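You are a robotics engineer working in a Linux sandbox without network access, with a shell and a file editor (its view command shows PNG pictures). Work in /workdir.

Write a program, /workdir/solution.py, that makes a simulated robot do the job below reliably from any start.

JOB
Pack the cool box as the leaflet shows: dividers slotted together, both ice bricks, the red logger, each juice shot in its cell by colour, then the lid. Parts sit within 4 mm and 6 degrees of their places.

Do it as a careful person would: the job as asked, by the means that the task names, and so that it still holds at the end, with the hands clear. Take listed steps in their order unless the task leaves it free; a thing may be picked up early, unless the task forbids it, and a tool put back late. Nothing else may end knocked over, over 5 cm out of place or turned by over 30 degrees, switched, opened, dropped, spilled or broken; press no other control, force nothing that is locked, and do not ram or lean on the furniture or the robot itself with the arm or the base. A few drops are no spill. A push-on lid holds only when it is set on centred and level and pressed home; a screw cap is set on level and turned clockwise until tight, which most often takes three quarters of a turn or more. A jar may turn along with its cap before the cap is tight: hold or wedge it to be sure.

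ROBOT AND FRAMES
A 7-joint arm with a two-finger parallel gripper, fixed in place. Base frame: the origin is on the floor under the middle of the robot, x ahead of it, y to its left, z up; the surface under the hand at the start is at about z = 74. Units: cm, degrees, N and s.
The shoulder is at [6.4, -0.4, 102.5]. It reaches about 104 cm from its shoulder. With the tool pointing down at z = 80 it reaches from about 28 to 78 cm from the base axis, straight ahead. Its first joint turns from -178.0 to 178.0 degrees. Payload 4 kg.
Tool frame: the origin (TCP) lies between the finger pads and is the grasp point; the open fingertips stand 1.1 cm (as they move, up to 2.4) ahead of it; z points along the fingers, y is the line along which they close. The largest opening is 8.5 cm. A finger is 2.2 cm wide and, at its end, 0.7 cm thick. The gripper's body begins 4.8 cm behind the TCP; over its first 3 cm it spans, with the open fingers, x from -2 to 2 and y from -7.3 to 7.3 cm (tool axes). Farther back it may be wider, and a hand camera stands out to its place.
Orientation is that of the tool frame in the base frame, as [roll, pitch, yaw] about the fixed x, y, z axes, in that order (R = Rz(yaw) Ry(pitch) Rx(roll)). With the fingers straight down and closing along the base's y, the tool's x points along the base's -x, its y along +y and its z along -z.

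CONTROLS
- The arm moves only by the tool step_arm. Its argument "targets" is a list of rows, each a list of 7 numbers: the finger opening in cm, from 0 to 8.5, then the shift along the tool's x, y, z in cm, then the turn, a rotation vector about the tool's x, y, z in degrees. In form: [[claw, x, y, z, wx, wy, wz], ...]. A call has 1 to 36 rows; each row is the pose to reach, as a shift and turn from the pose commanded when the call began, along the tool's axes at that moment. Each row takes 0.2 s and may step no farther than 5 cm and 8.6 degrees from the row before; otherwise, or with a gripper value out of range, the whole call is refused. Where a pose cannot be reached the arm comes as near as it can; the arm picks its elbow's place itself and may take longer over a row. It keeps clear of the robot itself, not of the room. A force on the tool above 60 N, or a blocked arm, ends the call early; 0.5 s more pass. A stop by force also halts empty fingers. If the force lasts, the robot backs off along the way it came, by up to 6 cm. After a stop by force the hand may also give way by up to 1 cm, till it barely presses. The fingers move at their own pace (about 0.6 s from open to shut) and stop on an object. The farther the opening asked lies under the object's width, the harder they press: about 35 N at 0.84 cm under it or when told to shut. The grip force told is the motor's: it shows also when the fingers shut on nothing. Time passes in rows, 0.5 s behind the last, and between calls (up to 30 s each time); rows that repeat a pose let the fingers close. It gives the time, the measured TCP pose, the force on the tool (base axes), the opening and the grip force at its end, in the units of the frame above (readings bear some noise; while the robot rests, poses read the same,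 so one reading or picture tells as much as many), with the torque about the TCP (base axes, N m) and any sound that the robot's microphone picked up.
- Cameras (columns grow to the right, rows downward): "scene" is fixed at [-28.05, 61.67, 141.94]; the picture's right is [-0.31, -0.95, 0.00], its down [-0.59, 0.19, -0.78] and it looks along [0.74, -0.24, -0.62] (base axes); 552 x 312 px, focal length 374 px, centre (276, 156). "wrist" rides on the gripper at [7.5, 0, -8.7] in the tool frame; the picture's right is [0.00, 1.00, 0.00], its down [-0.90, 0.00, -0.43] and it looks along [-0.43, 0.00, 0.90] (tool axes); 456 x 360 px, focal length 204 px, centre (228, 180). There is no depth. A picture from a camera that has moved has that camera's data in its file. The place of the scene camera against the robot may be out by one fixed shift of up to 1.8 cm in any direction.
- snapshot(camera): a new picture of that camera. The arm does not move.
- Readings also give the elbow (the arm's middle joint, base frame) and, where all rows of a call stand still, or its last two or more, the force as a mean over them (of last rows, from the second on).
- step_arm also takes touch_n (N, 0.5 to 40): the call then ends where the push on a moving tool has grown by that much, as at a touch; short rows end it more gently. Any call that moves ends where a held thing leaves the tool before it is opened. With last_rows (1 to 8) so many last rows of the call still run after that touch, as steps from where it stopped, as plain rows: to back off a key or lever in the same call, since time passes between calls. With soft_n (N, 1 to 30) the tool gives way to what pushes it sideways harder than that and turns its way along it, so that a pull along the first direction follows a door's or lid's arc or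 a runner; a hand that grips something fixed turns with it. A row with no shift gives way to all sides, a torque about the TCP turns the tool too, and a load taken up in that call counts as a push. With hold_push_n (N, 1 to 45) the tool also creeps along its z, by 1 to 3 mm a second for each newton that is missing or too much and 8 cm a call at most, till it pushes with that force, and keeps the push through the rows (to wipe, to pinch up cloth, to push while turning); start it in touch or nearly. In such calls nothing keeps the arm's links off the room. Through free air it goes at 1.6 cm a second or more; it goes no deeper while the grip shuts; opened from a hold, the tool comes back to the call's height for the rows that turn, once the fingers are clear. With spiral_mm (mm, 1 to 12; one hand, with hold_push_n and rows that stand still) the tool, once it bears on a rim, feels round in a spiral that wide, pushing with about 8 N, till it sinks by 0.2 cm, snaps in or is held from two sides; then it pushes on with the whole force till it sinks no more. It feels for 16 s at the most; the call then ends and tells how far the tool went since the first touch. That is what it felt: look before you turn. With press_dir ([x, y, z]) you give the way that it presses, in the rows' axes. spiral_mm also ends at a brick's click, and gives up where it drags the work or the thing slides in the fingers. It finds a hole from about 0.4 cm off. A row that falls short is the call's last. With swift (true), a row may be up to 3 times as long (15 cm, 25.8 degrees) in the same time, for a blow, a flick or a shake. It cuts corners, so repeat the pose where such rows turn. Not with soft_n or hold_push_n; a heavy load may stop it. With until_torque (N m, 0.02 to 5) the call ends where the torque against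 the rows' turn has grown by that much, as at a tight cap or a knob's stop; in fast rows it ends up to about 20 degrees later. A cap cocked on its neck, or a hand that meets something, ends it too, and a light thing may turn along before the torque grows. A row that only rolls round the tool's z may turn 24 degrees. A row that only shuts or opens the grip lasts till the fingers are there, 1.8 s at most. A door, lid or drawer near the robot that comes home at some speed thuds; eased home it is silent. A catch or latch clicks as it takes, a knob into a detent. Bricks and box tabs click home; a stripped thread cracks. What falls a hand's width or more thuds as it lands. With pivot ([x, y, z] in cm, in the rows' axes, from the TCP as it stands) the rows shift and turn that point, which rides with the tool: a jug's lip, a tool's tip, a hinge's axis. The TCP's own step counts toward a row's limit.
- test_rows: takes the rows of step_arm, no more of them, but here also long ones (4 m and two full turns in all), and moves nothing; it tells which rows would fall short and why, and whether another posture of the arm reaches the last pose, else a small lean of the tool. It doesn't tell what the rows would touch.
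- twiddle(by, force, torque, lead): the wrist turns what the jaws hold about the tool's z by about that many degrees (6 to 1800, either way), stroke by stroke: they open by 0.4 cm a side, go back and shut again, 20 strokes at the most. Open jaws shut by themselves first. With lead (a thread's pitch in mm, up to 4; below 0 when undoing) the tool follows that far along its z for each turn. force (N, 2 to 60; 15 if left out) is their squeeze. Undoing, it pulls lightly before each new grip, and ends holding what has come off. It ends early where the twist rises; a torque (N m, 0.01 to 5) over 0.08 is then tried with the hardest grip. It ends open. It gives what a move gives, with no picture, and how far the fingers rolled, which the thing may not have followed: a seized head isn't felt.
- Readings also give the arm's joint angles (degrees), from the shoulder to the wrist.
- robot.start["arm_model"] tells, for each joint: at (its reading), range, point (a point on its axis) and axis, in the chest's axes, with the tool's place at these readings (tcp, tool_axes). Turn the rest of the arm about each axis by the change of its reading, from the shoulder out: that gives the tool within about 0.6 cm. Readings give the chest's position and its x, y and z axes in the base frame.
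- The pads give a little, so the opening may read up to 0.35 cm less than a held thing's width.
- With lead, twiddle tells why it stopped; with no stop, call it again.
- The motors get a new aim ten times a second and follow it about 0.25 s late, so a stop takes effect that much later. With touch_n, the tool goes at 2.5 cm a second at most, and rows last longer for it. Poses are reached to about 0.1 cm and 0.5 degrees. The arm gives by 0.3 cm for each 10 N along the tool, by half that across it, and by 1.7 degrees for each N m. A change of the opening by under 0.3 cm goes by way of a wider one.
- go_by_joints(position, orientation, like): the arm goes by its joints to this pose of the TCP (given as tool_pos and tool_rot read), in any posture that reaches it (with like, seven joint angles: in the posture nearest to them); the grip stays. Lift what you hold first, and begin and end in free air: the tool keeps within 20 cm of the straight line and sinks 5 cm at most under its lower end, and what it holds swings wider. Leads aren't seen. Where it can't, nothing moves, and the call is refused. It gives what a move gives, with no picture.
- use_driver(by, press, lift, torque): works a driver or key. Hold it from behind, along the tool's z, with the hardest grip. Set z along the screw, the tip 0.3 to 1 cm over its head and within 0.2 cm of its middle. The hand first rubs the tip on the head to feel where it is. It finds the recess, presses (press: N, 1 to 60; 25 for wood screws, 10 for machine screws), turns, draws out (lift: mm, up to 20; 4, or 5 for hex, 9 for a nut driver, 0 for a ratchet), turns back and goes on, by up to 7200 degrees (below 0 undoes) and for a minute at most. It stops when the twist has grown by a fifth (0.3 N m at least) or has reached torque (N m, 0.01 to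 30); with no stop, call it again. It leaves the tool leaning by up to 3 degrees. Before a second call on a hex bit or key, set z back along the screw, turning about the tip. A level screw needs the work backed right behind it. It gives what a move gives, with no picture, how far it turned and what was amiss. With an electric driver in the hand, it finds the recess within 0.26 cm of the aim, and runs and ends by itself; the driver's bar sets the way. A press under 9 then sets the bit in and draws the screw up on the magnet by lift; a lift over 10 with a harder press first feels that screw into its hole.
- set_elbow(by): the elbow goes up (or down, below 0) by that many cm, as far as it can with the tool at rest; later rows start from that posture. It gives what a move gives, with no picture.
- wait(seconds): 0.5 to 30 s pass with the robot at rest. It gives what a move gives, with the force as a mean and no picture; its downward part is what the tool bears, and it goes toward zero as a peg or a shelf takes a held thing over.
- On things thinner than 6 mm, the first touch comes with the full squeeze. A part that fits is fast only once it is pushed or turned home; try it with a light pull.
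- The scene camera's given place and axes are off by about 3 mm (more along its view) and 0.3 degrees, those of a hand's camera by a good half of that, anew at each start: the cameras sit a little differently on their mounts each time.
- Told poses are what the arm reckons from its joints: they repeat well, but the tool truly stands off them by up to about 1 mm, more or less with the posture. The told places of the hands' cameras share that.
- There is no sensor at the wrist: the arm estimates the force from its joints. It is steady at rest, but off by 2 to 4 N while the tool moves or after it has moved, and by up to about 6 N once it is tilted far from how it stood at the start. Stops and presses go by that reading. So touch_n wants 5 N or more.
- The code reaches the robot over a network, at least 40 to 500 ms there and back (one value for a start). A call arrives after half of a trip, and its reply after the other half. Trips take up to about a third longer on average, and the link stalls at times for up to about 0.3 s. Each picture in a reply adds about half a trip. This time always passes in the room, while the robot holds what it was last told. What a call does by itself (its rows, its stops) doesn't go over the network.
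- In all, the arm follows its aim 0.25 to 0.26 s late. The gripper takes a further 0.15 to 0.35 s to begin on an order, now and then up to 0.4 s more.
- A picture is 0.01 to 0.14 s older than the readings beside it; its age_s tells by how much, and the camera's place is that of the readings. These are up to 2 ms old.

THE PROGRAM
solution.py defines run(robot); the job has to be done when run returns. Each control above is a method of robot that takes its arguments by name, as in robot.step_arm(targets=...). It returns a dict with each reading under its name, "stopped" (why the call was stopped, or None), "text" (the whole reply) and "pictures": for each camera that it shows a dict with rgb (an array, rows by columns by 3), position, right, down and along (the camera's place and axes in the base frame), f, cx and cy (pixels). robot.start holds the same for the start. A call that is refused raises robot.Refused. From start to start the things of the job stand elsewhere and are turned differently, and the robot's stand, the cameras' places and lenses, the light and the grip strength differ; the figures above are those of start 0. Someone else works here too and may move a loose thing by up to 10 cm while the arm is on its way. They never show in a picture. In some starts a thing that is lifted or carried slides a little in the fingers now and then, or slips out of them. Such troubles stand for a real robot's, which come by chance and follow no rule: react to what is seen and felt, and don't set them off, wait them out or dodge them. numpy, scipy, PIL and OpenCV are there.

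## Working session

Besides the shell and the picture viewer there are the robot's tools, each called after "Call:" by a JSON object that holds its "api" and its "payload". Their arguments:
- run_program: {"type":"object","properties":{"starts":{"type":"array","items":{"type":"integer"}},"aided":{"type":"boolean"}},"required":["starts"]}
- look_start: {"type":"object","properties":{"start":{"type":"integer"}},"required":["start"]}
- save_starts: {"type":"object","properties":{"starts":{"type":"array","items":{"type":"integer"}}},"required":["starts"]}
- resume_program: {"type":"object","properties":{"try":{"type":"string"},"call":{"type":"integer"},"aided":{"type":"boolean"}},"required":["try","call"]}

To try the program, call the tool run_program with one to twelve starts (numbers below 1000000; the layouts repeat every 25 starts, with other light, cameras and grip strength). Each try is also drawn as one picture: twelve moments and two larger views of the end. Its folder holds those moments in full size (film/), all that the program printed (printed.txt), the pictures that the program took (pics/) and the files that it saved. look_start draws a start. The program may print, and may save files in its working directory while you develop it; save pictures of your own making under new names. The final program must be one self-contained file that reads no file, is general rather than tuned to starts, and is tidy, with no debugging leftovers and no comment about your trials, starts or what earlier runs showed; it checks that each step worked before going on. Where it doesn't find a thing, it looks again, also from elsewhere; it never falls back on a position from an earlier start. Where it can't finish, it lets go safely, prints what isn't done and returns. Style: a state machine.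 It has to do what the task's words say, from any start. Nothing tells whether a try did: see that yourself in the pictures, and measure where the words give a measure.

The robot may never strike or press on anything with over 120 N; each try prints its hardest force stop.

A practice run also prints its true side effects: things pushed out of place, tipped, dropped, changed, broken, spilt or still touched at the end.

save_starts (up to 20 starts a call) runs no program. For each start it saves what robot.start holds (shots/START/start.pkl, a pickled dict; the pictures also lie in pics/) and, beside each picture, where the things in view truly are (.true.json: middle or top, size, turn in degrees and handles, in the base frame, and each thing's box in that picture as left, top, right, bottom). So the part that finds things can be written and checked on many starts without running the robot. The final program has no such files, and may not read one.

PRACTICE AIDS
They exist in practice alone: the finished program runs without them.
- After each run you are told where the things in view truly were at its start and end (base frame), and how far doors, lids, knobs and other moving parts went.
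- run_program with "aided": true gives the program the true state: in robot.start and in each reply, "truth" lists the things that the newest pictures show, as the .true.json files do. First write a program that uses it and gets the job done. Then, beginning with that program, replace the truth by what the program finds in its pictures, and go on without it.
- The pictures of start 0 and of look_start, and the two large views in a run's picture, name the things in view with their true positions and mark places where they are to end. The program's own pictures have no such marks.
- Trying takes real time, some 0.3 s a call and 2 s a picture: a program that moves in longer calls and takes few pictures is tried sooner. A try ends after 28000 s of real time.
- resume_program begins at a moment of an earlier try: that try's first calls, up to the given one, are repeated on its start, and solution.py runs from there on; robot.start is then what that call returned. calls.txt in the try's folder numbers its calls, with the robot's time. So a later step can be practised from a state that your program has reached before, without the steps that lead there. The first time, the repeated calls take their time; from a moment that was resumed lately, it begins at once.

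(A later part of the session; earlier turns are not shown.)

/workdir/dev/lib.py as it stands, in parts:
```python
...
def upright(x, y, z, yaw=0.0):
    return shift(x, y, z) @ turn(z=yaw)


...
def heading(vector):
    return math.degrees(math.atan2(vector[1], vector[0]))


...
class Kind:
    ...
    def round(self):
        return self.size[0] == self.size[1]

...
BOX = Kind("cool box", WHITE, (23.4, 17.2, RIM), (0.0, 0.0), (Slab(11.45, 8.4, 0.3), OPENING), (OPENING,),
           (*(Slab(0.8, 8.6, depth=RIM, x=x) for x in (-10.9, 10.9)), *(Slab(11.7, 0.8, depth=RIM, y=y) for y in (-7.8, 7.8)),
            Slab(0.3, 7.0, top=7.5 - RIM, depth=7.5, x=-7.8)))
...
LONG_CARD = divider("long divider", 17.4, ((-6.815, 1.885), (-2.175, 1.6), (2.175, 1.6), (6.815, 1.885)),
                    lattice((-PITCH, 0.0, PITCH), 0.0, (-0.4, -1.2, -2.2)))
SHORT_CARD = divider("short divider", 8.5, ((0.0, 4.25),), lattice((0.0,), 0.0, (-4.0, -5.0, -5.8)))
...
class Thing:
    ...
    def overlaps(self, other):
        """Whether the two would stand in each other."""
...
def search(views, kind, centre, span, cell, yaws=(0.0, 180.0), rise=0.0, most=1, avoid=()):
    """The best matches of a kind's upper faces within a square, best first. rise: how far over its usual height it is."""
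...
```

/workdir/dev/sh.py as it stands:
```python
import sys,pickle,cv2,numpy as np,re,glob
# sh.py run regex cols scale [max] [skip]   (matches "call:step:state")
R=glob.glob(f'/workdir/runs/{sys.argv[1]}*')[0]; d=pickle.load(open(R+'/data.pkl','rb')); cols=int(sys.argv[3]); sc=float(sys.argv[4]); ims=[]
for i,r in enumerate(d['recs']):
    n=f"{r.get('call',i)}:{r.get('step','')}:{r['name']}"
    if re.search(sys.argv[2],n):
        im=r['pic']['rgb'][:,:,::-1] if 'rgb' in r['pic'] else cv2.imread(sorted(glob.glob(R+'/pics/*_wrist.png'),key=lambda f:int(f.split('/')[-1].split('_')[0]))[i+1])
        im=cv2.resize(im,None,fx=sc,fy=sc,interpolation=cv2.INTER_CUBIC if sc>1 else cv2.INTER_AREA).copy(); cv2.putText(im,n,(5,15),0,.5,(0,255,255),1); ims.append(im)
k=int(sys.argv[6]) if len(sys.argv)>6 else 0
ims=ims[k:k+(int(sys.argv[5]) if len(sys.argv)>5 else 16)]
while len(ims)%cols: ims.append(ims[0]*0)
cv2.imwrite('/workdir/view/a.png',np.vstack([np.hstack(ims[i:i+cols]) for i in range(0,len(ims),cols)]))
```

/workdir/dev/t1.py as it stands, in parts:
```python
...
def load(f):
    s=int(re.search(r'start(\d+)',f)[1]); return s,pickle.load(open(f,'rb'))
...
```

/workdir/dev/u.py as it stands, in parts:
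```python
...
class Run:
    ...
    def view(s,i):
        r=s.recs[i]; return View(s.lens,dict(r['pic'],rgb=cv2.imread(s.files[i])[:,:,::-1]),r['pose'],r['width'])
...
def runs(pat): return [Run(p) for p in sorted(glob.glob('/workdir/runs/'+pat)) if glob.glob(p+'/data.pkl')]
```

Call:
{"api": "run_program", "payload": {"starts": [201,207,221], "aided": true}}

```text
start 201: the program ran to its end; ended at 2246 s after 1127 calls; force stops 0; side effects: none; picture: runs/029_start201/film.png
truly, at the start (base frame, cm): white cool box middle [38.8, 47.9, 79.7], turned -128.0 degrees; white foam lid middle [31.3, 80.3, 76.1], turned 36.0 degrees; long card divider middle [17.8, 67.1, 77.9], turned -39.0 degrees; short card divider middle [11.2, 68.0, 77.9], turned -39.0 degrees; short card divider middle [20.0, 60.7, 77.9], turned -39.0 degrees; short card divider middle [8.9, 65.2, 77.9], turned -39.0 degrees; red temperature logger middle [16.4, 58.6, 78.9], turned 75.0 degrees; blue ice brick middle [63.6, 35.1, 78.8], turned -45.0 degrees; blue ice brick middle [67.9, 39.3, 78.8], turned -45.0 degrees; orange juice shot middle [56.4, 31.8, 78.6], turned -45.0 degrees; green juice shot middle [45.8, 30.4, 78.6], turned 32.0 degrees; green juice shot middle [60.4, 27.9, 78.6], turned 29.0 degrees; orange juice shot middle [59.3, 18.8, 78.6], turned 66.0 degrees; purple juice shot middle [46.8, 20.8, 78.2], turned 83.0 degrees; orange juice shot middle [55.3, 22.8, 78.6], turned 140.0 degrees; orange juice shot middle [52.5, 35.8, 78.6], turned 177.0 degrees
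truly, at the end (base frame, cm): white cool box middle [38.2, 47.7, 79.7], turned -128.0 degrees; white foam lid middle [31.3, 80.3, 76.1], turned 36.0 degrees; long card divider middle [37.5, 46.7, 78.7], turned -128.0 degrees; short card divider middle [38.8, 51.3, 81.3], turned 142.0 degrees; short card divider middle [37.5, 46.7, 78.7], turned -38.0 degrees; short card divider middle [34.8, 43.2, 78.7], turned -38.0 degrees; red temperature logger middle [16.4, 58.6, 78.9], turned 75.0 degrees; blue ice brick middle [63.6, 35.1, 78.8], turned -45.0 degrees; blue ice brick middle [67.9, 39.3, 78.8], turned -45.0 degrees; orange juice shot middle [56.4, 31.8, 78.6], turned -45.0 degrees; green juice shot middle [45.8, 30.4, 78.6], turned 32.0 degrees; green juice shot middle [60.4, 27.9, 78.6], turned 29.0 degrees; orange juice shot middle [59.3, 18.8, 78.6], turned 66.0 degrees; purple juice shot middle [46.8, 20.8, 78.2], turned 83.0 degrees; orange juice shot middle [55.3, 22.8, 78.6], turned 140.0 degrees; orange juice shot middle [52.5, 35.8, 78.6], turned 177.0 degrees
 tilt 0) final n3 pos(0.09, 1, 1) ang(0.09, 1, 1) X275:heard'] 3:moved5 (now 5.3 off, tilt 180) 3:slid0.1/180 3:catch3.1 3:slid0.0/180 3:catch3.1 3:slid0.1/180 3:catch3.1 3:slid0.1/180 3:catch3.1 3:slid0.1/180 3:catch3.1 3:slid0.1/180 3:catch3.1 3:slid0.1/180 3:catch3.1 3:slid0.1/180 3:catch3.1 3:slid0.1/180 3:catch3.1 3:slid0.1/180 3:catch3.1 3:INSERT>PUT_BACK@402 3:PUT_BACK>SURVEY@407 3:slid0.1/180 3:catch3.0 3:slid0.1/180 3:catch3.1 3:slid0.1/180 3:catch3.1 3:slid0.1/180 3:catch3.1 3:slid0.1/180 3:catch2.8 3:slid0.3/178 3:catch3.2 3:slid0.1/180 3:catch3.1 3:slid0.1/179 3:catch3.1 3:slid0.1/179 3:catch3.1 3:slid0.2/179 3:catch3.0 3:INSERT>PUT_BACK@546 3:PUT_BACK>SURVEY@551 X566:out of reach 3:slid0.1/180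 3:catch3.0 3:slid0.2/179 3:catch3.0 3:slid0.1/179 3:catch3.1 3:slid0.1/179 3:catch3.1 3:slid0.1/179 3:catch3.1 3:slid0.0/179 3:catch3.1 3:slid0.1/179 3:catch3.1 3:slid0.0/179 3:catch3.1 3:slid0.1/179 3:catch3.1 3:slid0.1/179 3:catch3.0 3:INSERT>PUT_BACK@694 3:PUT_BACK>SURVEY@699 3:slid0.0/180 3:catch3.0 3:slid0.1/180 3:catch3.1 3:slid0.1/180 3:catch3.0 3:slid0.1/180 3:catch3.0 3:slid0.0/180 3:catch3.0 3:slid0.1/180 3:catch3.1 3:slid0.3/177 3:catch6.5 3:slid0.1/175 3:catch3.4 3:slid0.1/178 3:catch6.1 3:slid0.1/178 3:catch3.1 3:INSERT>PUT_BACK@838 3:PUT_BACK>SURVEY@843 3:slid0.1/180 3:catch3.1 3:slid0.1/180 3:catch3.1 3:slid0.1/180 3:catch3.1 3:slid0.0/180 3:catch3.1 3:slid0.0/180 3:catch3.1 3:slid0.1/180 3:catch3.1 3:slid0.1/180 3:catch3.1 3:slid0.0/180 3:catch3.1 3:slid0.1/180 3:catch3.1 3:slid0.1/180 3:catch3.1 3:INSERT>PUT_BACK@985 3:PUT_BACK>SURVEY@990 X1016:heard'] 3:CARRY>LOCATE@1016 3:moved8 (now 8.3 off, tilt 180) 3:slid0.1/180 final n3 pos(0.08, 0, 0) ang(0.08, 0, 0) 3:CHECK>RESEAT@1040 3:slid0.3/170 final n3 pos(0.1, 0, 1) ang(0.1, 0, 0) 3:CHECK>SURVEY@1060 X1067:stops so far X1070:stops so far X1072:stops so far X1073:stops so far X1075:stops so far X1077:stops so far 3:CHOOSE>SURVEY@1078 X1079:stops so far X1081:stops so far X1083:stops so far X1085:stops so far X1087:stops so far X1089:stops so far X1091:stops so far X1092:stops so far 3:CHOOSE>SURVEY@1093 X1094:stops so far X1096:stops so far X1098:stops so far X1100:stops so far X1103:stops so far X1105:stops so far X1106:stops so far X1108:stops so far X1110:stops so far 3:CHOOSE>SURVEY@1111 X1112:stops so far X1114:stops so far X1116:stops so far X1118:stops so far X1120:stops so far X1122:stops so far X1124:stops so far X1125:stops so far X1127:stops so far | t 2245.9 calls 1127 fmax 18

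start 207: the program ran to its end; ended at 656 s after 324 calls; force stops 0; side effects: none; picture: runs/029_start207/film.png
truly, at the start (base frame, cm): white cool box middle [50.4, 42.0, 79.7], turned 51.0 degrees; white foam lid middle [34.1, 65.0, 76.1], turned 147.0 degrees; long card divider middle [21.1, 56.3, 77.9], turned -40.0 degrees; short card divider middle [14.4, 57.2, 77.9], turned -40.0 degrees; short card divider middle [23.2, 49.9, 77.9], turned -40.0 degrees; short card divider middle [12.1, 54.5, 77.9], turned -40.0 degrees; red temperature logger middle [34.4, 34.4, 78.1], turned -174.0 degrees; blue ice brick middle [66.1, 24.2, 78.8], turned -46.0 degrees; blue ice brick middle [70.4, 28.3, 78.8], turned -46.0 degrees; orange juice shot middle [58.9, 21.0, 78.6], turned -46.0 degrees; green juice shot middle [49.8, 20.0, 78.6], turned -9.0 degrees; green juice shot middle [64.4, 14.0, 78.6], turned -52.0 degrees; orange juice shot middle [77.8, 3.3, 78.2], turned -37.0 degrees; purple juice shot middle [53.7, 16.0, 78.6], turned 102.0 degrees; orange juice shot middle [57.6, 12.0, 78.6], turned 139.0 degrees; orange juice shot middle [55.0, 25.0, 78.6], turned 176.0 degrees
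truly, at the end (base frame, cm): white cool box middle [50.1, 41.7, 79.7], turned 51.0 degrees; white foam lid middle [34.8, 66.0, 76.1], turned 147.0 degrees; long card divider middle [26.8, 55.2, 74.6], turned -41.0 degrees; short card divider middle [53.8, 46.1, 78.7], turned -129.0 degrees; short card divider middle [48.4, 39.6, 82.8], turned -129.0 degrees; short card divider middle [11.3, 54.1, 77.9], turned -44.0 degrees; red temperature logger middle [34.4, 34.4, 78.1], turned -174.0 degrees; blue ice brick middle [66.1, 24.2, 78.8], turned -46.0 degrees; blue ice brick middle [70.4, 28.3, 78.8], turned -46.0 degrees; orange juice shot middle [58.9, 21.0, 78.6], turned -46.0 degrees; green juice shot middle [49.8, 20.0, 78.6], turned -9.0 degrees; green juice shot middle [64.4, 14.0, 78.6], turned -52.0 degrees; orange juice shot middle [77.8, 3.3, 78.2], turned -37.0 degrees; purple juice shot middle [53.7, 16.0, 78.6], turned 102.0 degrees; orange juice shot middle [57.6, 12.0, 78.6], turned 139.0 degrees; orange juice shot middle [55.0, 25.0, 78.6], turned 176.0 degrees
Not done: long divider, short divider, short divider, short divider
notes X26:heard'] 0:moved4 (now 6.7 off, tilt 73) 0:CHECK>SURVEY@57 0:moved9 0:CHECK>SURVEY@102 0:CHOOSE>INSPECT@117 0:INSPECT>TAKE_UP@128 0:TAKE_UP>INSPECT@137 0:INSPECT>TAKE_UP@149 0:TAKE_UP>INSPECT@158 0:INSPECT>TAKE_UP@170 0:SET_UP>INSPECT@179 0:INSPECT>TAKE_UP@191 0:TAKE_UP>INSPECT@200 0:INSPECT>TAKE_UP@212 0:TAKE_UP>INSPECT@221 0:INSPECT>TAKE_UP@233 0:TAKE_UP>INSPECT@242 0:INSPECT>TAKE_UP@254 0:TAKE_UP>INSPECT@263 0:INSPECT>TAKE_UP@275 0:TAKE_UP>INSPECT@284 0:INSPECT>TAKE_UP@296 0:TAKE_UP>INSPECT@305 0:INSPECT>TAKE_UP@317 | t 656.1 calls 324 fmax 5

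start 221: the program ran to its end; ended at 357 s after 217 calls; force stops 0; side effects: none; picture: runs/029_start221/film.png
truly, at the start (base frame, cm): white cool box middle [58.4, 4.2, 79.7], turned -10.0 degrees; white foam lid middle [67.8, 31.3, 76.1], turned -82.0 degrees; long card divider middle [46.6, 27.8, 77.9], turned -91.0 degrees; short card divider middle [43.1, 33.6, 77.9], turned -91.0 degrees; short card divider middle [42.9, 22.2, 77.9], turned -91.0 degrees; short card divider middle [39.5, 33.7, 77.9], turned -91.0 degrees; red temperature logger middle [40.2, 23.0, 78.9], turned 75.0 degrees; blue ice brick middle [59.8, -20.2, 78.8], turned -90.0 degrees; blue ice brick middle [65.8, -20.2, 78.8], turned -90.0 degrees; orange juice shot middle [52.4, -17.4, 78.6], turned -90.0 degrees; green juice shot middle [40.0, -0.3, 78.2], turned -160.0 degrees; green juice shot middle [52.4, -23.0, 78.6], turned -16.0 degrees; orange juice shot middle [40.3, -33.7, 78.2], turned -17.0 degrees; purple juice shot middle [45.2, -17.4, 78.6], turned 58.0 degrees; orange juice shot middle [46.1, -25.1, 78.6], turned -40.0 degrees; orange juice shot middle [53.0, -10.5, 78.6], turned -102.0 degrees
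truly, at the end (base frame, cm): white cool box middle [58.4, 4.2, 79.7], turned -10.0 degrees; white foam lid middle [67.8, 31.3, 76.1], turned -82.0 degrees; long card divider middle [59.7, 4.0, 78.7], turned 170.0 degrees; short card divider middle [43.1, 33.6, 77.9], turned -91.0 degrees; short card divider middle [42.9, 22.2, 77.9], turned -91.0 degrees; short card divider middle [39.5, 33.7, 77.9], turned -91.0 degrees; red temperature logger middle [40.3, 23.0, 78.9], turned 75.0 degrees; blue ice brick middle [59.8, -20.2, 78.8], turned -90.0 degrees; orange juice shot middle [52.4, -17.4, 78.6], turned -90.0 degrees; green juice shot middle [40.0, -0.3, 78.2], turned -160.0 degrees; green juice shot middle [52.4, -23.0, 78.6], turned -16.0 degrees; orange juice shot middle [40.3, -33.7, 78.2], turned -17.0 degrees; purple juice shot middle [45.2, -17.4, 78.6], turned 58.0 degrees; orange juice shot middle [46.1, -25.1, 78.6], turned -40.0 degrees; orange juice shot middle [53.0, -10.5, 78.6], turned -102.0 degrees; purple juice shot middle [52.6, -34.2, 78.2], turned -5.0 degrees
Not done: short divider, short divider, short divider
notes 1:PICK>LOCATE@52 1:PICK>INSPECT@62 1:INSPECT>PICK@76 1:PICK>LOCATE@80 1:PICK>INSPECT@90 1:INSPECT>PICK@104 1:PICK>LOCATE@107 1:PICK>INSPECT@117 1:INSPECT>PICK@131 1:PICK>LOCATE@134 1:PICK>INSPECT@144 1:INSPECT>PICK@158 1:PICK>LOCATE@161 1:PICK>INSPECT@171 1:INSPECT>PICK@185 1:PICK>LOCATE@188 1:PICK>INSPECT@198 1:INSPECT>PICK@212 1:PICK>FINISH@216 | t 356.8 calls 217 fmax 11
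```

```bash
cd /workdir && grep -v "search\|fit cool" runs/029_start221/log.txt | sed -n 22,62p | cut -c1-170; sed -n 44,54p runs/029_start221/calls.txt | cut -c1-260
```

```text
CHOOSE 1 short divider call 43 t 89.3
LOCATE 1 short divider call 43 t 89.3
AIM 1 short divider call 45 t 93.5
      fit short div 0.69 d[0.17 0.03 0.  ][ 0.  -0.   1.4] err[0.05 0.06 0.  ] yaw-0.3 tilt0.0/0
      fit short div 0.88 d[ 0. -0. -0.][ 0.   -0.   -0.05] err[0.05 0.05 0.  ] yaw-0.3 tilt0.0/0
PICK 1 short divider call 49 t 99.9
    call 50 stopped in row 6: the force on the tool changed by as much a [-0.4 -0.9 -0.8] 1.97 
LOCATE 1 short divider call 52 t 104.9
AIM 1 short divider call 55 t 108.8
      fit short div 0.67 d[ 0.17 -0.01  0.  ][0.   0.   1.18] err[0.06 0.04 0.  ] yaw-0.5 tilt0.0/0
      fit short div 0.88 d[-0.01 -0.    0.  ][ 0. -0. -0.] err[0.05 0.04 0.  ] yaw-0.5 tilt0.0/0
PICK 1 short divider call 59 t 115.2
    call 60 stopped in row 6: the force on the tool changed by as much a [ 0.3 -0.4 -0.3] 1.97 
INSPECT 1 short divider call 62 t 120.2
      fit short div 0.76 d[-0.09 -0.    1.36][ 0.  -0.  -0.2] err[-0.04  0.04  0.16] yaw-0.3 tilt0.0/0
      fit short div 0.78 d[-0.11 -0.01  1.34][ 0.38 -0.31 -0.14] err[-0.03  0.05  0.14] yaw-0.2 tilt0.5/0
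      fit short div 0.77 d[-0.09 -0.    0.16][ 0.   -0.   -0.18] err[-0.04  0.04  0.16] yaw-0.3 tilt0.0/0
      fit short div 0.79 d[-0.1  -0.01  0.15][ 0.35 -0.34 -0.14] err[-0.03  0.05  0.15] yaw-0.2 tilt0.5/0
      fit short div 0.78 d[ 0.3   0.41 -1.04][ 0.   -0.   -0.18] err[-0.04  0.04  0.16] yaw-0.3 tilt0.0/0
      fit short div 0.78 d[ 0.29  0.4  -1.06][ 0.4  -0.35 -0.15] err[-0.03  0.05  0.14] yaw-0.2 tilt0.5/0
      fit short div 0.26 d[ 0.01  2.54 -1.21][ 9.69 -0.57 -0.38] err[ 0.03  6.39 -1.83] yaw-0.2 tilt80.3/0
      fit short div 0.26 d[-0.06  2.96  0.94][ 6.68 -0.5   0.42] err[-0.02  6.88 -0.28] yaw-0.3 tilt83.3/0
      fit short div 0.12 d[ 0.04 -1.42 -0.67][24.19  5.66 -5.22] err[ 0.09  2.05 -0.83] yaw-7.4 tilt65.6/0
      fit short div 0.13 d[0.45 1.06 0.12][-23.47   5.75   3.43] err[-0.17  2.02  0.79] yaw-7.1 tilt66.4/0
      fit short div 0.15 d[ 0.33 -0.27 -0.82][27.96  4.92  6.61] err[ 0.71  2.07 -0.84] yaw-3.9 tilt62.5/0
      fit short div 0.14 d[0.36 2.6  0.08][-28.16   4.94  -6.77] err[-0.72  2.06  0.85] yaw-3.9 tilt62.3/0
    inspect -> PICK [42.85 22.17 78.05] 0.0 angle 0 err[-0.03  0.05  0.15] yaw-0.2 tilt0.5/0
    joints [ 28.7  28.4  -5.9 100.7   3.1  51.   52.8] tool tilt 0
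PICK 1 short divider call 76 t 140.4
    call 78 stopped in row 3: the force on the tool changed by as much a [-0.5 -2.3  1.9] 4.45 
LOCATE 1 short divider call 80 t 146.4
AIM 1 short divider call 83 t 150.5
      fit short div 0.59 d[0.08 0.02 0.  ][ 0.   -0.    1.19] err[0.04 0.04 0.  ] yaw-0.5 tilt0.0/0
      fit short div 0.80 d[-0.01 -0.    0.  ][ 0.   -0.   -0.03] err[0.03 0.04 0.  ] yaw-0.5 tilt0.0/0
PICK 1 short divider call 87 t 157.1
    call 88 stopped in row 6: the force on the tool changed by as much a [-0.5 -0.2 -0.2] 2.04 
INSPECT 1 short divider call 90 t 162.4
      fit short div 0.79 d[-0.07 -0.01  1.37][ 0.   -0.   -0.17] err[-0.03  0.04  0.17] yaw-0.2 tilt0.0/0
      fit short div 0.80 d[-0.08 -0.01  1.36][ 0.08 -0.34 -0.13] err[-0.02  0.04  0.16] yaw-0.2 tilt0.3/0
      fit short div 0.78 d[-0.07 -0.01  0.17][ 0.   -0.   -0.17] err[-0.03  0.04  0.17] yaw-0.2 tilt0.0/0
      fit short div 0.79 d[-0.08 -0.01  0.16][ 0.06 -0.33 -0.16] err[-0.03  0.04  0.17] yaw-0.2 tilt0.3/0
44 93.5 s step_arm
45 93.6 s snapshot
46 95.2 s step_arm
47 98.0 s step_arm
48 98.2 s snapshot
49 99.9 s step_arm
50 102.7 s step_arm
51 103.5 s step_arm
52 104.9 s step_arm
53 106.0 s step_arm
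54 108.8 s step_arm
```

```bash
cd /workdir && grep -v "search\|fit \|joints" runs/029_start207/log.txt | sed -n 1,75p | cut -c1-170; python3 dev/sh.py 029_start207 '^(2[89]|3[0-3]|7[0-9]|122|143|164|185|206):' 4 0.75 12
```

```text
SURVEY 0 long divider call 0 t None
CHOOSE 0 long divider call 16 t 30.4
LOCATE 0 long divider call 16 t 30.4
AIM 0 long divider call 18 t 38.5
PICK 0 long divider call 22 t 46.4
    width 0.27 tilt 10 roll 70 lean 0.0
    extra 26 {'heard': 'thud'}
LOCATE 0 long divider call 25 t 57.6
AIM 0 long divider call 32 t 64.1
PICK 0 long divider call 36 t 72.3
    width 0.27 tilt 10 roll 68 lean 0.0
CARRY 0 long divider call 39 t 78.6
ALIGN 0 long divider call 40 t 83.8
    held err[  3.52 -27.    13.71] yaw-86.3 tilt0.3/73 w 0.27
INSERT 0 long divider call 41 t 83.8
    left 0.10 [0.4 0.4 0.5] lean 0.3
RELEASE 0 long divider call 46 t 95.5
CHECK 0 long divider call 48 t 98.3
    seen 0 [-12.6   32.81  -0.8 ] 88.9
    placed err[  4.58 -26.94   2.6 ] yaw-87.0 tilt0.0/73
SURVEY 0 long divider call 57 t 110.0
CHOOSE 0 long divider call 72 t 141.1
LOCATE 0 long divider call 72 t 141.1
AIM 0 long divider call 77 t 154.1
PICK 0 long divider call 81 t 162.1
    width 0.27 tilt 10 roll 70 lean 0.1
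CARRY 0 long divider call 84 t 168.6
ALIGN 0 long divider call 85 t 174.1
    held err[  3.96 -26.99  11.98] yaw-86.3 tilt0.4/73 w 0.27
INSERT 0 long divider call 86 t 174.1
    left 0.01 [1.3 1.3 2.5] lean 0.2
RELEASE 0 long divider call 91 t 185.8
CHECK 0 long divider call 93 t 188.5
    seen 0 [-11.65  31.19  -0.8 ] 88.9
    placed err[  3.66 -26.91   2.6 ] yaw-87.0 tilt0.0/73
SURVEY 0 long divider call 102 t 200.7
CHOOSE 0 long divider call 117 t 230.9
INSPECT 0 long divider call 117 t 230.9
    inspect -> TAKE_UP [27.67 56.78 76.  ] 0.93 angle 74 err[-0.    0.09 -0.06] yaw0.4 tilt74.2/73
TAKE_UP 0 long divider call 128 t 250.7
    call 133 stopped in row 28: the force on the tool changed by as much  [ 0.3 -0.4  3.4] 7.25 
    take 6.15 7.25 0.0 [1.4 0.1 2.3] tool tilt 6
INSPECT 0 long divider call 137 t 278.0
    inspect -> TAKE_UP [27.54 56.58 75.94] 0.92 angle 75 err[-0.09  0.17 -0.02] yaw0.3 tilt75.0/74
TAKE_UP 0 long divider call 149 t 292.7
    call 154 stopped in row 27: the force on the tool changed by as much  [ 0.6 -0.6  2.8] 7.37 
    take 6.19 7.37 0.1 [0.3 0.6 2.4] tool tilt 9
INSPECT 0 long divider call 158 t 320.5
    inspect -> TAKE_UP [27.53 56.52 75.94] 0.91 angle 75 err[ 0.02  0.16 -0.01] yaw0.0 tilt75.1/74
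TAKE_UP 0 long divider call 170 t 335.4
    call 175 stopped in row 28: the force on the tool changed by as much  [ 0.6 -1.3  2.5] 7.25 
    take 6.11 5.77 2.0 [ 1.7 -0.6  4.9] tool tilt 4
SET_UP 0 long divider call 178 t 361.3
INSPECT 0 long divider call 179 t 367.3
    inspect -> TAKE_UP [27.44 56.24 75.9 ] 0.95 angle 76 err[0.01 0.11 0.03] yaw0.3 tilt75.7/75
TAKE_UP 0 long divider call 191 t 381.3
    call 196 stopped in row 28: the force on the tool changed by as much  [-1.   0.7  2.3] 7.33 
    take 6.16 7.33 0.3 [ 2.2 -0.4  2.3] tool tilt 5
INSPECT 0 long divider call 200 t 406.9
    inspect -> TAKE_UP [27.29 56.   75.85] 0.93 angle 76 err[-0.07  0.06  0.05] yaw0.4 tilt76.1/75
TAKE_UP 0 long divider call 212 t 421.8
    call 217 stopped in row 27: the force on the tool changed by as much  [ 0.3 -0.5  2.7] 7.33 
    take 6.2 7.29 0.0 [ 1.8 -0.3  0.7] tool tilt 8
INSPECT 0 long divider call 221 t 449.2
    inspect -> TAKE_UP [27.22 55.89 75.83] 0.93 angle 77 err[-0.04  0.09  0.06] yaw0.0 tilt76.7/76
TAKE_UP 0 long divider call 233 t 464.0
    call 238 stopped in row 28: the force on the tool changed by as much  [0.  0.6 1.6] 7.25 
    take 6.14 7.33 0.2 [-0.5  0.4  0.7] tool tilt 3
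INSPECT 0 long divider call 242 t 489.9
    inspect -> TAKE_UP [27.32 55.81 75.8 ] 0.94 angle 77 err[ 0.01  0.1  -0.  ] yaw-0.2 tilt77.3/77
TAKE_UP 0 long divider call 254 t 504.6
    call 259 stopped in row 28: the force on the tool changed by as much  [1.2 0.  2.3] 7.33 
    take 6.18 7.33 0.1 [ 0.4 -0.1  1.3] tool tilt 5
INSPECT 0 long divider call 263 t 531.8
    inspect -> TAKE_UP [27.15 55.63 75.77] 0.92 angle 78 err[-0.05  0.12 -0.04] yaw0.5 tilt78.3/77
```

View /workdir/view/a.png

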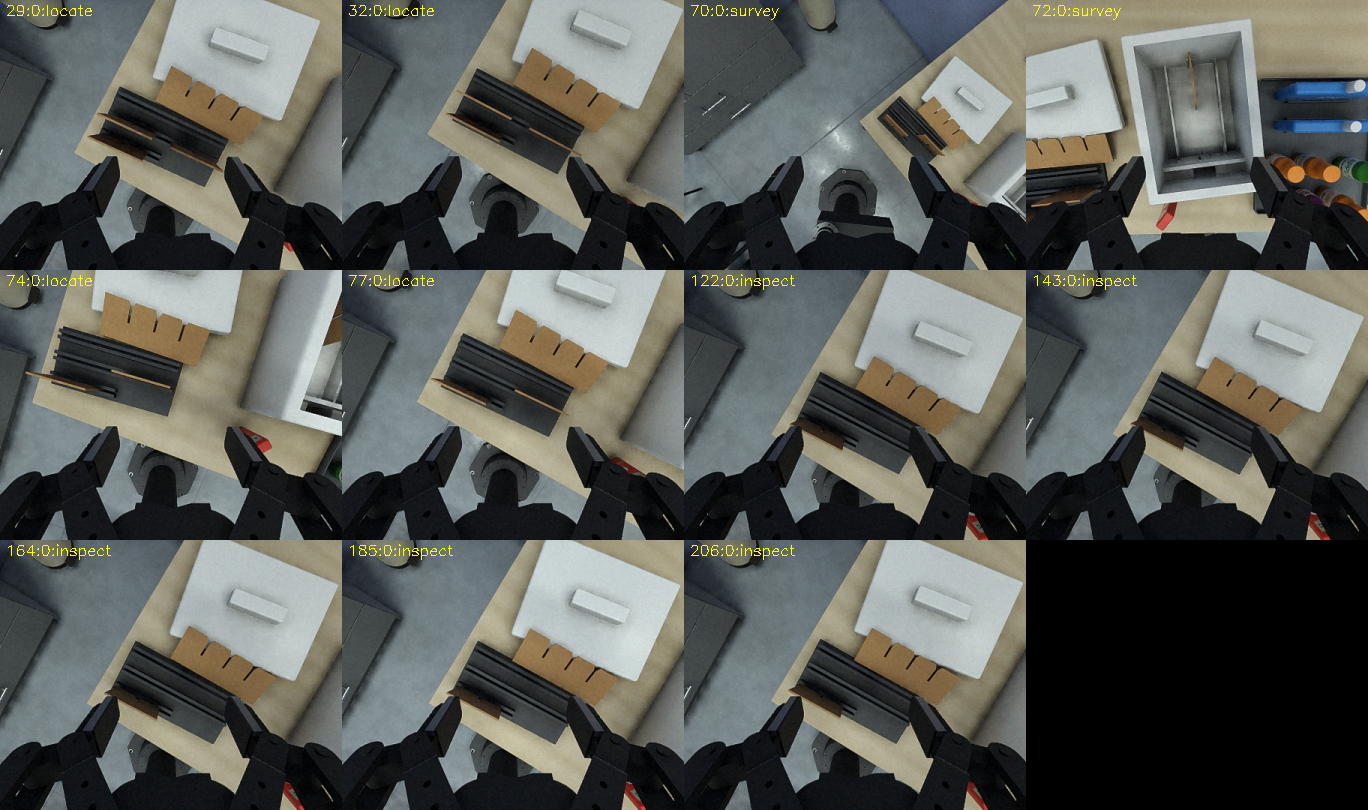

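```bash
cd /workdir && grep -h "stops so far" runs/029_start201/log.txt | head -2 | cut -c1-300; grep -B3 -m1 "stops so far" runs/029_start201/log.txt | cut -c1-200; for r in runs/01[5-9]* runs/02[0-4]*; do [ -f $r/log.txt ] && grep -B1 -A4 "^CARRY" $r/log.txt | awk -v R=${r#runs/} '/^CARRY/{c=$0} /^    call.*(left|slip|drop|held)/{print R, c, $0}' | cut -c1-200; done; grep -ho "([a-z]* [0-9.]* off, tilt [0-9]*)" runs/01[5-9]*/log.txt runs/02[0-4]*/log.txt | tr '\n' ' '; grep "long" runs/029_start207/log.txt | sed -n 1,22p | cut -c1-150
```

```text
    extra 1067 {'stops so far': 1}
    extra 1070 {'stops so far': 1}
SURVEY 3 short divider call 1060 t 2111.5
      search cool box 0.87[38.01 47.76]
    call 1067 stopped in row 7: the arm was blocked (arm near the robot's  [ 1.3 -4.5  0. ] 8.51 
    extra 1067 {'stops so far': 1}
017_start14 CARRY 8 orange juice shot call 204 t 408.4     call 205 stopped in row 10: the held thing left the tool; the commanded pose is now the measured on [-3.1  2.2 -0.3] 0.0 
017_start14 CARRY 8 orange juice shot call 228 t 453.4     call 229 stopped in row 8: the held thing left the tool; the commanded pose is now the measured one [-2.6 -0.6 -0.6] 0.0 
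019_start0 CARRY 9 orange juice shot call 227 t 445.6     call 228 stopped in row 8: the held thing left the tool; the commanded pose is now the measured one [1.1 0.  2.2] 0.0 
019_start1 CARRY 0 long divider call 26 t 68.3     call 27 stopped in row 10: the held thing left the tool; the commanded pose is now the measured on [ 0.6 -0.5  0.5] 0.0 
021_start2 CARRY 1 short divider call 74 t 155.1     call 75 stopped in row 7: the held thing left the tool; the commande [-0.5  0.7  0. ] 0.0 
021_start2 CARRY 1 short divider call 88 t 178.6     call 89 stopped in row 9: the held thing left the tool; the commande [ 1.1 -0.5  0.8] 0.0 
023_start17 CARRY 11 orange juice shot call 275 t 617.1     call 276 stopped in row 12: the held thing left the tool; the command [-0.8  3.   0.6] 0.0 
023_start9 CARRY 0 long divider call 26 t 69.9     call 27 stopped in row 9: the held thing left the tool; the commande [ 1.4 -0.1  0.1] 0.0 
024_start102 CARRY 0 long divider call 25 t 56.6     call 26 stopped in row 9: the held thing left the tool; the commande [-0.6 -0.4  0.3] 0.0 
024_start102 CARRY 8 orange juice shot call 213 t 424.7     call 214 stopped in row 8: the held thing left the tool; the commande [ 1.6 -1.5  0.3] 0.0 
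024_start106 CARRY 2 short divider call 71 t 147.8     call 72 stopped in row 18: the held thing left the tool; the command [ 3.1 -1.7 -1.1] 0.0 
024_start106 CARRY 11 orange juice shot call 285 t 524.3     call 286 stopped in row 8: the held thing left the tool; the commande [0.5 0.  1.8] 0.0 
024_start123 CARRY 1 short divider call 49 t 114.3     call 50 stopped in row 16: the held thing left the tool; the command [ 1.2 -0.7  0.1] 0.0 
(now 11.8 off, tilt 0) (now 3.8 off, tilt 4) (now 0.7 off, tilt 5) (now 0.8 off, tilt 0) (now 0.4 off, tilt 6) (now 0.4 off, tilt 0) (now 0.3 off, tilt 0) (now 11.0 off, tilt 6) (now 0.3 off, tilt 0) (now 3.5 off, tilt 0) SURVEY 0 long divider call 0 t None
      search long divi 0.58[20.92 56.3 ]
CHOOSE 0 long divider call 16 t 30.4
LOCATE 0 long divider call 16 t 30.4
      search long divi 0.76[21.24 56.3 ]
AIM 0 long divider call 18 t 38.5
      fit long divi 0.83 d[0.29 0.02 0.  ][-0.    0.   -0.42] err[ 0.17 -0.07  0.  ] yaw0.2 tilt0.0/0
      fit long divi 0.89 d[-0.01 -0.   -0.  ][-0. -0.  0.] err[ 0.17 -0.07  0.  ] yaw0.2 tilt0.0/0
PICK 0 long divider call 22 t 46.4
LOCATE 0 long divider call 25 t 57.6
      search long divi 0.56[17.97 54.38]
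      search long divi 0.68[18.45 53.9 ]
AIM 0 long divider call 32 t 64.1
      fit long divi 0.86 d[0.43 0.02 0.  ][-0.   -0.   -0.53] err[5.67 8.17 1.8 ] yaw2.1 tilt0.0/73
      fit long divi 0.88 d[0.01 0.   0.  ][-0. -0.  0.] err[5.68 8.17 1.8 ] yaw2.1 tilt0.0/73
PICK 0 long divider call 36 t 72.3
CARRY 0 long divider call 39 t 78.6
ALIGN 0 long divider call 40 t 83.8
      fit long divi 0.75 d[ 0.06 -0.01 -0.71][0.02 0.   0.17] err[  3.29 -27.1   13.58] yaw-86.3 tilt0.3/73
      fit long divi 0.78 d[ 0.46 -0.01 -0.31][0.02 0.   0.16] err[  3.69 -27.09  13.98] yaw-86.3 tilt0.3/73
INSERT 0 long divider call 41 t 83.8
RELEASE 0 long divider call 46 t 95.5
```

```bash
cd /workdir/dev && cat > c1.py <<'EOF'
from u import *
for R in runs('02[34]*'):
    idx=[i for i,r in enumerate(R.recs) if r['name']=='survey' and r['step']==0 and r['pic']['position'][2]>115]
    L=[i for i,r in enumerate(R.recs) if r['name']=='locate' and r['step']==0][0]
    T=[u for r in R.recs[:L+1] for u in r['truth'] if 'long' in u['name']][-1]; c=np.array(T['centre']); box=Thing(BOX,R.recs[L]['box'])
    long=Thing(LONG_CARD,upright(*c[:2],81,T['yaw'])); out=[]
    for views,cell in (([R.view(i) for i in idx],.25),([R.view(L)],.16)):
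        a=search(views,LONG_CARD,c,14,cell,most=3,avoid=[box]); b=search(views,SHORT_CARD,c,14,cell,most=6,avoid=[box])
        f=lambda Z,on:[t.score for t in Z if t.overlaps(long)==on] or [0]
        out.append(f'LL{max(f(a,True)):.2f} SL{max(f(b,True)):.2f} | LS{max(f(a,False)):.2f} SS'+' '.join(f'{s:.2f}' for s in f(b,False)[:3]))
    print(R.name[4:].ljust(8),'   ||   '.join(out))
EOF
python3 c1.py
```

```text
start1   LL0.50 SL0.40 | LS0.40 SS0.59 0.49 0.46   ||   LL0.81 SL0.64 | LS0.54 SS0.79 0.74 0.63
start11  LL0.57 SL0.45 | LS0.43 SS0.60 0.53 0.34   ||   LL0.81 SL0.67 | LS0.57 SS0.80 0.62 0.46
start12  LL0.59 SL0.50 | LS0.43 SS0.62 0.58 0.50   ||   LL0.74 SL0.63 | LS0.55 SS0.76 0.76 0.67
start13  LL0.50 SL0.41 | LS0.41 SS0.51 0.43 0.43   ||   LL0.78 SL0.66 | LS0.54 SS0.83 0.74 0.64
start15  LL0.56 SL0.45 | LS0.40 SS0.59 0.52 0.51   ||   LL0.77 SL0.61 | LS0.55 SS0.78 0.68 0.63
start16  LL0.53 SL0.41 | LS0.42 SS0.52 0.48 0.41   ||   LL0.74 SL0.64 | LS0.51 SS0.85 0.76 0.67
start17  LL0.57 SL0.44 | LS0.44 SS0.58 0.50 0.49   ||   LL0.83 SL0.63 | LS0.59 SS0.83 0.75 0.60
start18  LL0.48 SL0.42 | LS0.37 SS0.47 0.46 0.41   ||   LL0.81 SL0.64 | LS0.55 SS0.79 0.70 0.66
start19  LL0.55 SL0.51 | LS0.50 SS0.62 0.62 0.53   ||   LL0.77 SL0.66 | LS0.55 SS0.77 0.77 0.69
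start7   LL0.51 SL0.42 | LS0.39 SS0.57 0.47 0.43   ||   LL0.76 SL0.64 | LS0.55 SS0.76 0.74 0.63
start8   LL0.52 SL0.44 | LS0.44 SS0.62 0.55 0.54   ||   LL0.73 SL0.64 | LS0.52 SS0.80 0.74 0.71
start9   LL0.46 SL0.40 | LS0.41 SS0.54 0.48 0.45   ||   LL0.74 SL0.62 | LS0.51 SS0.78 0.73 0.67
start100 LL0.57 SL0.46 | LS0.44 SS0.65 0.60 0.57   ||   LL0.72 SL0.63 | LS0.58 SS0.88 0.70 0.70
start102 LL0.41 SL0.32 | LS0.34 SS0.55 0.46 0.39   ||   LL0.71 SL0.63 | LS0.51 SS0.79 0.73 0.63
start103 LL0.51 SL0.44 | LS0.39 SS0.61 0.48 0.41   ||   LL0.70 SL0.60 | LS0.54 SS0.81 0.76 0.63
start104 LL0.55 SL0.45 | LS0.41 SS0.52 0.47 0.43   ||   LL0.73 SL0.64 | LS0.55 SS0.85 0.78 0.64
start105 LL0.55 SL0.45 | LS0.39 SS0.55 0.46 0.45   ||   LL0.74 SL0.64 | LS0.50 SS0.82 0.73 0.64
start106 LL0.56 SL0.46 | LS0.41 SS0.54 0.52 0.48   ||   LL0.80 SL0.66 | LS0.56 SS0.79 0.78 0.66
start110 LL0.48 SL0.42 | LS0.41 SS0.60 0.58 0.44   ||   LL0.69 SL0.64 | LS0.53 SS0.86 0.79 0.65
start114 LL0.49 SL0.43 | LS0.44 SS0.59 0.48 0.47   ||   LL0.81 SL0.63 | LS0.56 SS0.82 0.76 0.70
start120 LL0.56 SL0.48 | LS0.34 SS0.49 0.47 0.39   ||   LL0.76 SL0.64 | LS0.53 SS0.85 0.82 0.68
start121 LL0.54 SL0.42 | LS0.37 SS0.59 0.58 0.58   ||   LL0.78 SL0.68 | LS0.53 SS0.78 0.73 0.66
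start122 LL0.52 SL0.42 | LS0.40 SS0.55 0.47 0.47   ||   LL0.80 SL0.62 | LS0.56 SS0.80 0.77 0.65
start123 LL0.52 SL0.41 | LS0.38 SS0.50 0.48 0.47   ||   LL0.77 SL0.65 | LS0.53 SS0.76 0.76 0.65
```

```bash
cd /workdir && grep -A12 "^SURVEY 3 short divider call 1060" runs/029_start201/log.txt | cut -c1-140; grep "out of reach" runs/029_start201/log.txt | cut -c1-400; sed -n 1061,1072p runs/029_start201/calls.txt | cut -c1-250; cd dev; python3 - <<'EOF'
from u import *
d=pickle.load(open('../runs/029_start201/data.pkl','rb'))
for r in d['recs']:
    if 1060<r['call']<1085: print(r['call'],r['name'],r['pose'][:3,3],r['aim'][:3,3],round(heading(r['pose'][:3,3]-[6.4,0,0])))
for c in d['cps']:
    if c['call'] in(1060,1078,1093): print(c['call'],c['rest'][2],c['last']['joint angles'],c['last']['elbow'],c['last']['text'][:600])
print(d['start']['arm_model']['range'])
EOF
```

```text
SURVEY 3 short divider call 1060 t 2111.5
      search cool box 0.87[38.01 47.76]
    call 1067 stopped in row 7: the arm was blocked (arm near the robot's  [ 1.3 -4.5  0. ] 8.51 
    extra 1067 {'stops so far': 1}
    extra 1070 {'stops so far': 1}
    extra 1072 {'stops so far': 1}
    extra 1073 {'stops so far': 1}
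    extra 1075 {'stops so far': 1}
    extra 1077 {'stops so far': 1}
      fit cool box 0.92 d[ 0.09 -0.2  -0.  ][0.   0.   0.08] err[ 0.02 -0.01 -0.  ] yaw0.2 tilt0.0/0
      search short div 0.09[57.22 20.46]
      search short div 0.11[57.47 21.96]
CHOOSE 3 short divider call 1078 t 2146.0
    extra 566 {'out of reach, approached as far as the arm can': "row 1 (row 1: the arm would meet the robot's body; short by 1.7 cm and 2.0 degrees)"}
notes X28:heard'] 0:moved2 (now 2.3 off, tilt 0) (now 0.7 off, tilt 90) 1:slid0.0/90 1:catch3.0 1:slid0.1/90 1:catch3.4 1:slid0.2/92 1:catch3.0 1:slid0.1/89 1:catch3.1 1:slid0.0/88 1:catch3.1 1:slid0.1/88 1:catch3.0 1:slid0.0/87 1:catch3.1 1:slid0.1/87 1:catch3.1 1:slid0.1/87 1:catch3.0 1:slid0.1/87 1:catch3.0 1:INSERT>PUT_BACK@191 1:PUT_BACK>SURVEY@196 X243:heard'] 2:moved2 (now 1.7 off, tilt 0) 
1061 2117.4 s step_arm
1062 2117.6 s snapshot
1063 2119.9 s step_arm
1064 2120.1 s snapshot
1065 2127.4 s step_arm
1066 2127.6 s snapshot
1067 2129.3 s step_arm
1068 2129.4 s snapshot
1069 2137.5 s go_by_joints
1070 2139.0 s step_arm
1071 2139.2 s snapshot
1072 2141.5 s step_arm
1062 survey [ 41.52  25.87 112.93] [ 41.56  25.84 112.96] 36
1064 survey [ 27.99  38.04 112.95] [ 27.99  38.05 112.96] 60
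1066 survey [ 10.55  43.66 112.94] [ 10.59  43.69 112.96] 85
1068 survey [ -6.65  40.06 112.95] [ -6.65  40.06 112.95] 108
1071 survey [ -7.38  41.88 112.97] [ -7.57  41.79 112.96] 108
1074 survey [ 49.02   9.15 112.91] [ 49.     9.13 112.96] 12
1076 survey [ 49.    -9.13 112.94] [ 49.    -9.14 112.96] -12
1078 survey [35.71 44.36 95.26] [35.73 44.36 95.29] 57
1080 survey [ 22.38  50.31 112.99] [ 22.38  50.34 112.97] 72
1082 survey [ 41.47  39.37 112.92] [ 41.45  39.35 112.95] 48
1084 survey [ 54.39  21.51 112.91] [ 54.39  21.52 112.95] 24
1060 9 [48.1, 30.8, -5.0, 88.4, 3.9, 41.0, -2.8] [20.78, 15.71, 138.6] t: 2111.5
tool_pos: [43.01, 46.58, 94.31]
tool_rot: [-179.9, -20.0, 51.7]
force: [2.0, -2.2, -1.5]
mean force: [1.91, -2.56, -1.29]
ft_torque: [0.4, 0.41, 0.09]
grip_width: 8.51
finger_force: 0.1
joint angles: [48.1, 30.8, -5.0, 88.4, 3.9, 41.0, -2.8]
elbow: [20.78, 15.71, 138.6]
joints allow a turn about the tool's z of: [220.0, -220.0]
chest position: [0.01, -0.01, 102.48]
chest axes: [[1.0, 0.0, 0.0], [0.0, 1.0, 0.0], [0.0, 0.0, 1.0]]
1078 9 [50.7, 23.2, -7.4, 99.4, 5.4, 37.7, -4.7] [16.89, 12.4, 141.19] t: 2146.0
tool_pos: [35.71, 44.36, 95.26]
tool_rot: [179.9, -19.9, 56.1]
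force: [2.1, -2.5, -1.5]
mean force: [2.32, -1.99, -1.74]
ft_torque: [0.44, 0.34, 0.02]
grip_width: 8.51
finger_force: 0.1
joint angles: [50.7, 23.2, -7.4, 99.4, 5.4, 37.7, -4.7]
elbow: [16.89, 12.4, 141.19]
joints allow a turn about the tool's z of: [230.0, -230.0]
chest position: [0.01, -0.01, 102.48]
chest axes: [[1.0, 0.0, 0.0], [0.0, 1.0, 0.0], [0.0, 0.0, 1.0]]
stops so far: 1
1078 10 [50.7, 23.2, -7.4, 99.4, 5.4, 37.7, -4.7] [16.89, 12.4, 141.19] t: 2146.0
tool_pos: [35.71, 44.36, 95.26]
tool_rot: [179.9, -19.9, 56.1]
force: [2.1, -2.5, -1.5]
mean force: [2.32, -1.99, -1.74]
ft_torque: [0.44, 0.34, 0.02]
grip_width: 8.51
finger_force: 0.1
joint angles: [50.7, 23.2, -7.4, 99.4, 5.4, 37.7, -4.7]
elbow: [16.89, 12.4, 141.19]
joints allow a turn about the tool's z of: [230.0, -230.0]
chest position: [0.01, -0.01, 102.48]
chest axes: [[1.0, 0.0, 0.0], [0.0, 1.0, 0.0], [0.0, 0.0, 1.0]]
stops so far: 1
1093 10 [54.7, 23.2, -1.5, 99.2, 1.3, 37.7, -0.9] [16.0, 13.19, 141.19] t: 2175.5
tool_pos: [36.15, 44.36, 95.26]
tool_rot: [179.8, -19.9, 56.0]
force: [1.7, -3.1, 0.9]
mean force: [1.87, -2.7, 0.92]
ft_torque: [0.36, 0.29, 0.21]
grip_width: 8.51
finger_force: 0.0
joint angles: [54.7, 23.2, -1.5, 99.2, 1.3, 37.7, -0.9]
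elbow: [16.0, 13.19, 141.19]
joints allow a turn about the tool's z of: [230.0, -230.0]
chest position: [0.01, -0.01, 102.48]
chest axes: [[1.0, 0.0, 0.0], [0.0, 1.0, 0.0], [0.0, 0.0, 1.0]]
stops so far: 1
1093 11 [54.7, 23.2, -1.5, 99.2, 1.3, 37.7, -0.9] [16.0, 13.19, 141.19] t: 2175.5
tool_pos: [36.15, 44.36, 95.26]
tool_rot: [179.8, -19.9, 56.0]
force: [1.7, -3.1, 0.9]
mean force: [1.87, -2.7, 0.92]
ft_torque: [0.36, 0.29, 0.21]
grip_width: 8.51
finger_force: 0.0
joint angles: [54.7, 23.2, -1.5, 99.2, 1.3, 37.7, -0.9]
elbow: [16.0, 13.19, 141.19]
joints allow a turn about the tool's z of: [230.0, -230.0]
chest position: [0.01, -0.01, 102.48]
chest axes: [[1.0, 0.0, 0.0], [0.0, 1.0, 0.0], [0.0, 0.0, 1.0]]
stops so far: 1
[[-175.0, 175.0], [-126.0, 126.0], [-175.0, 175.0], [2.0, 145.0], [-175.0, 175.0], [-117.0, 117.0], [-175.0, 175.0]]
```

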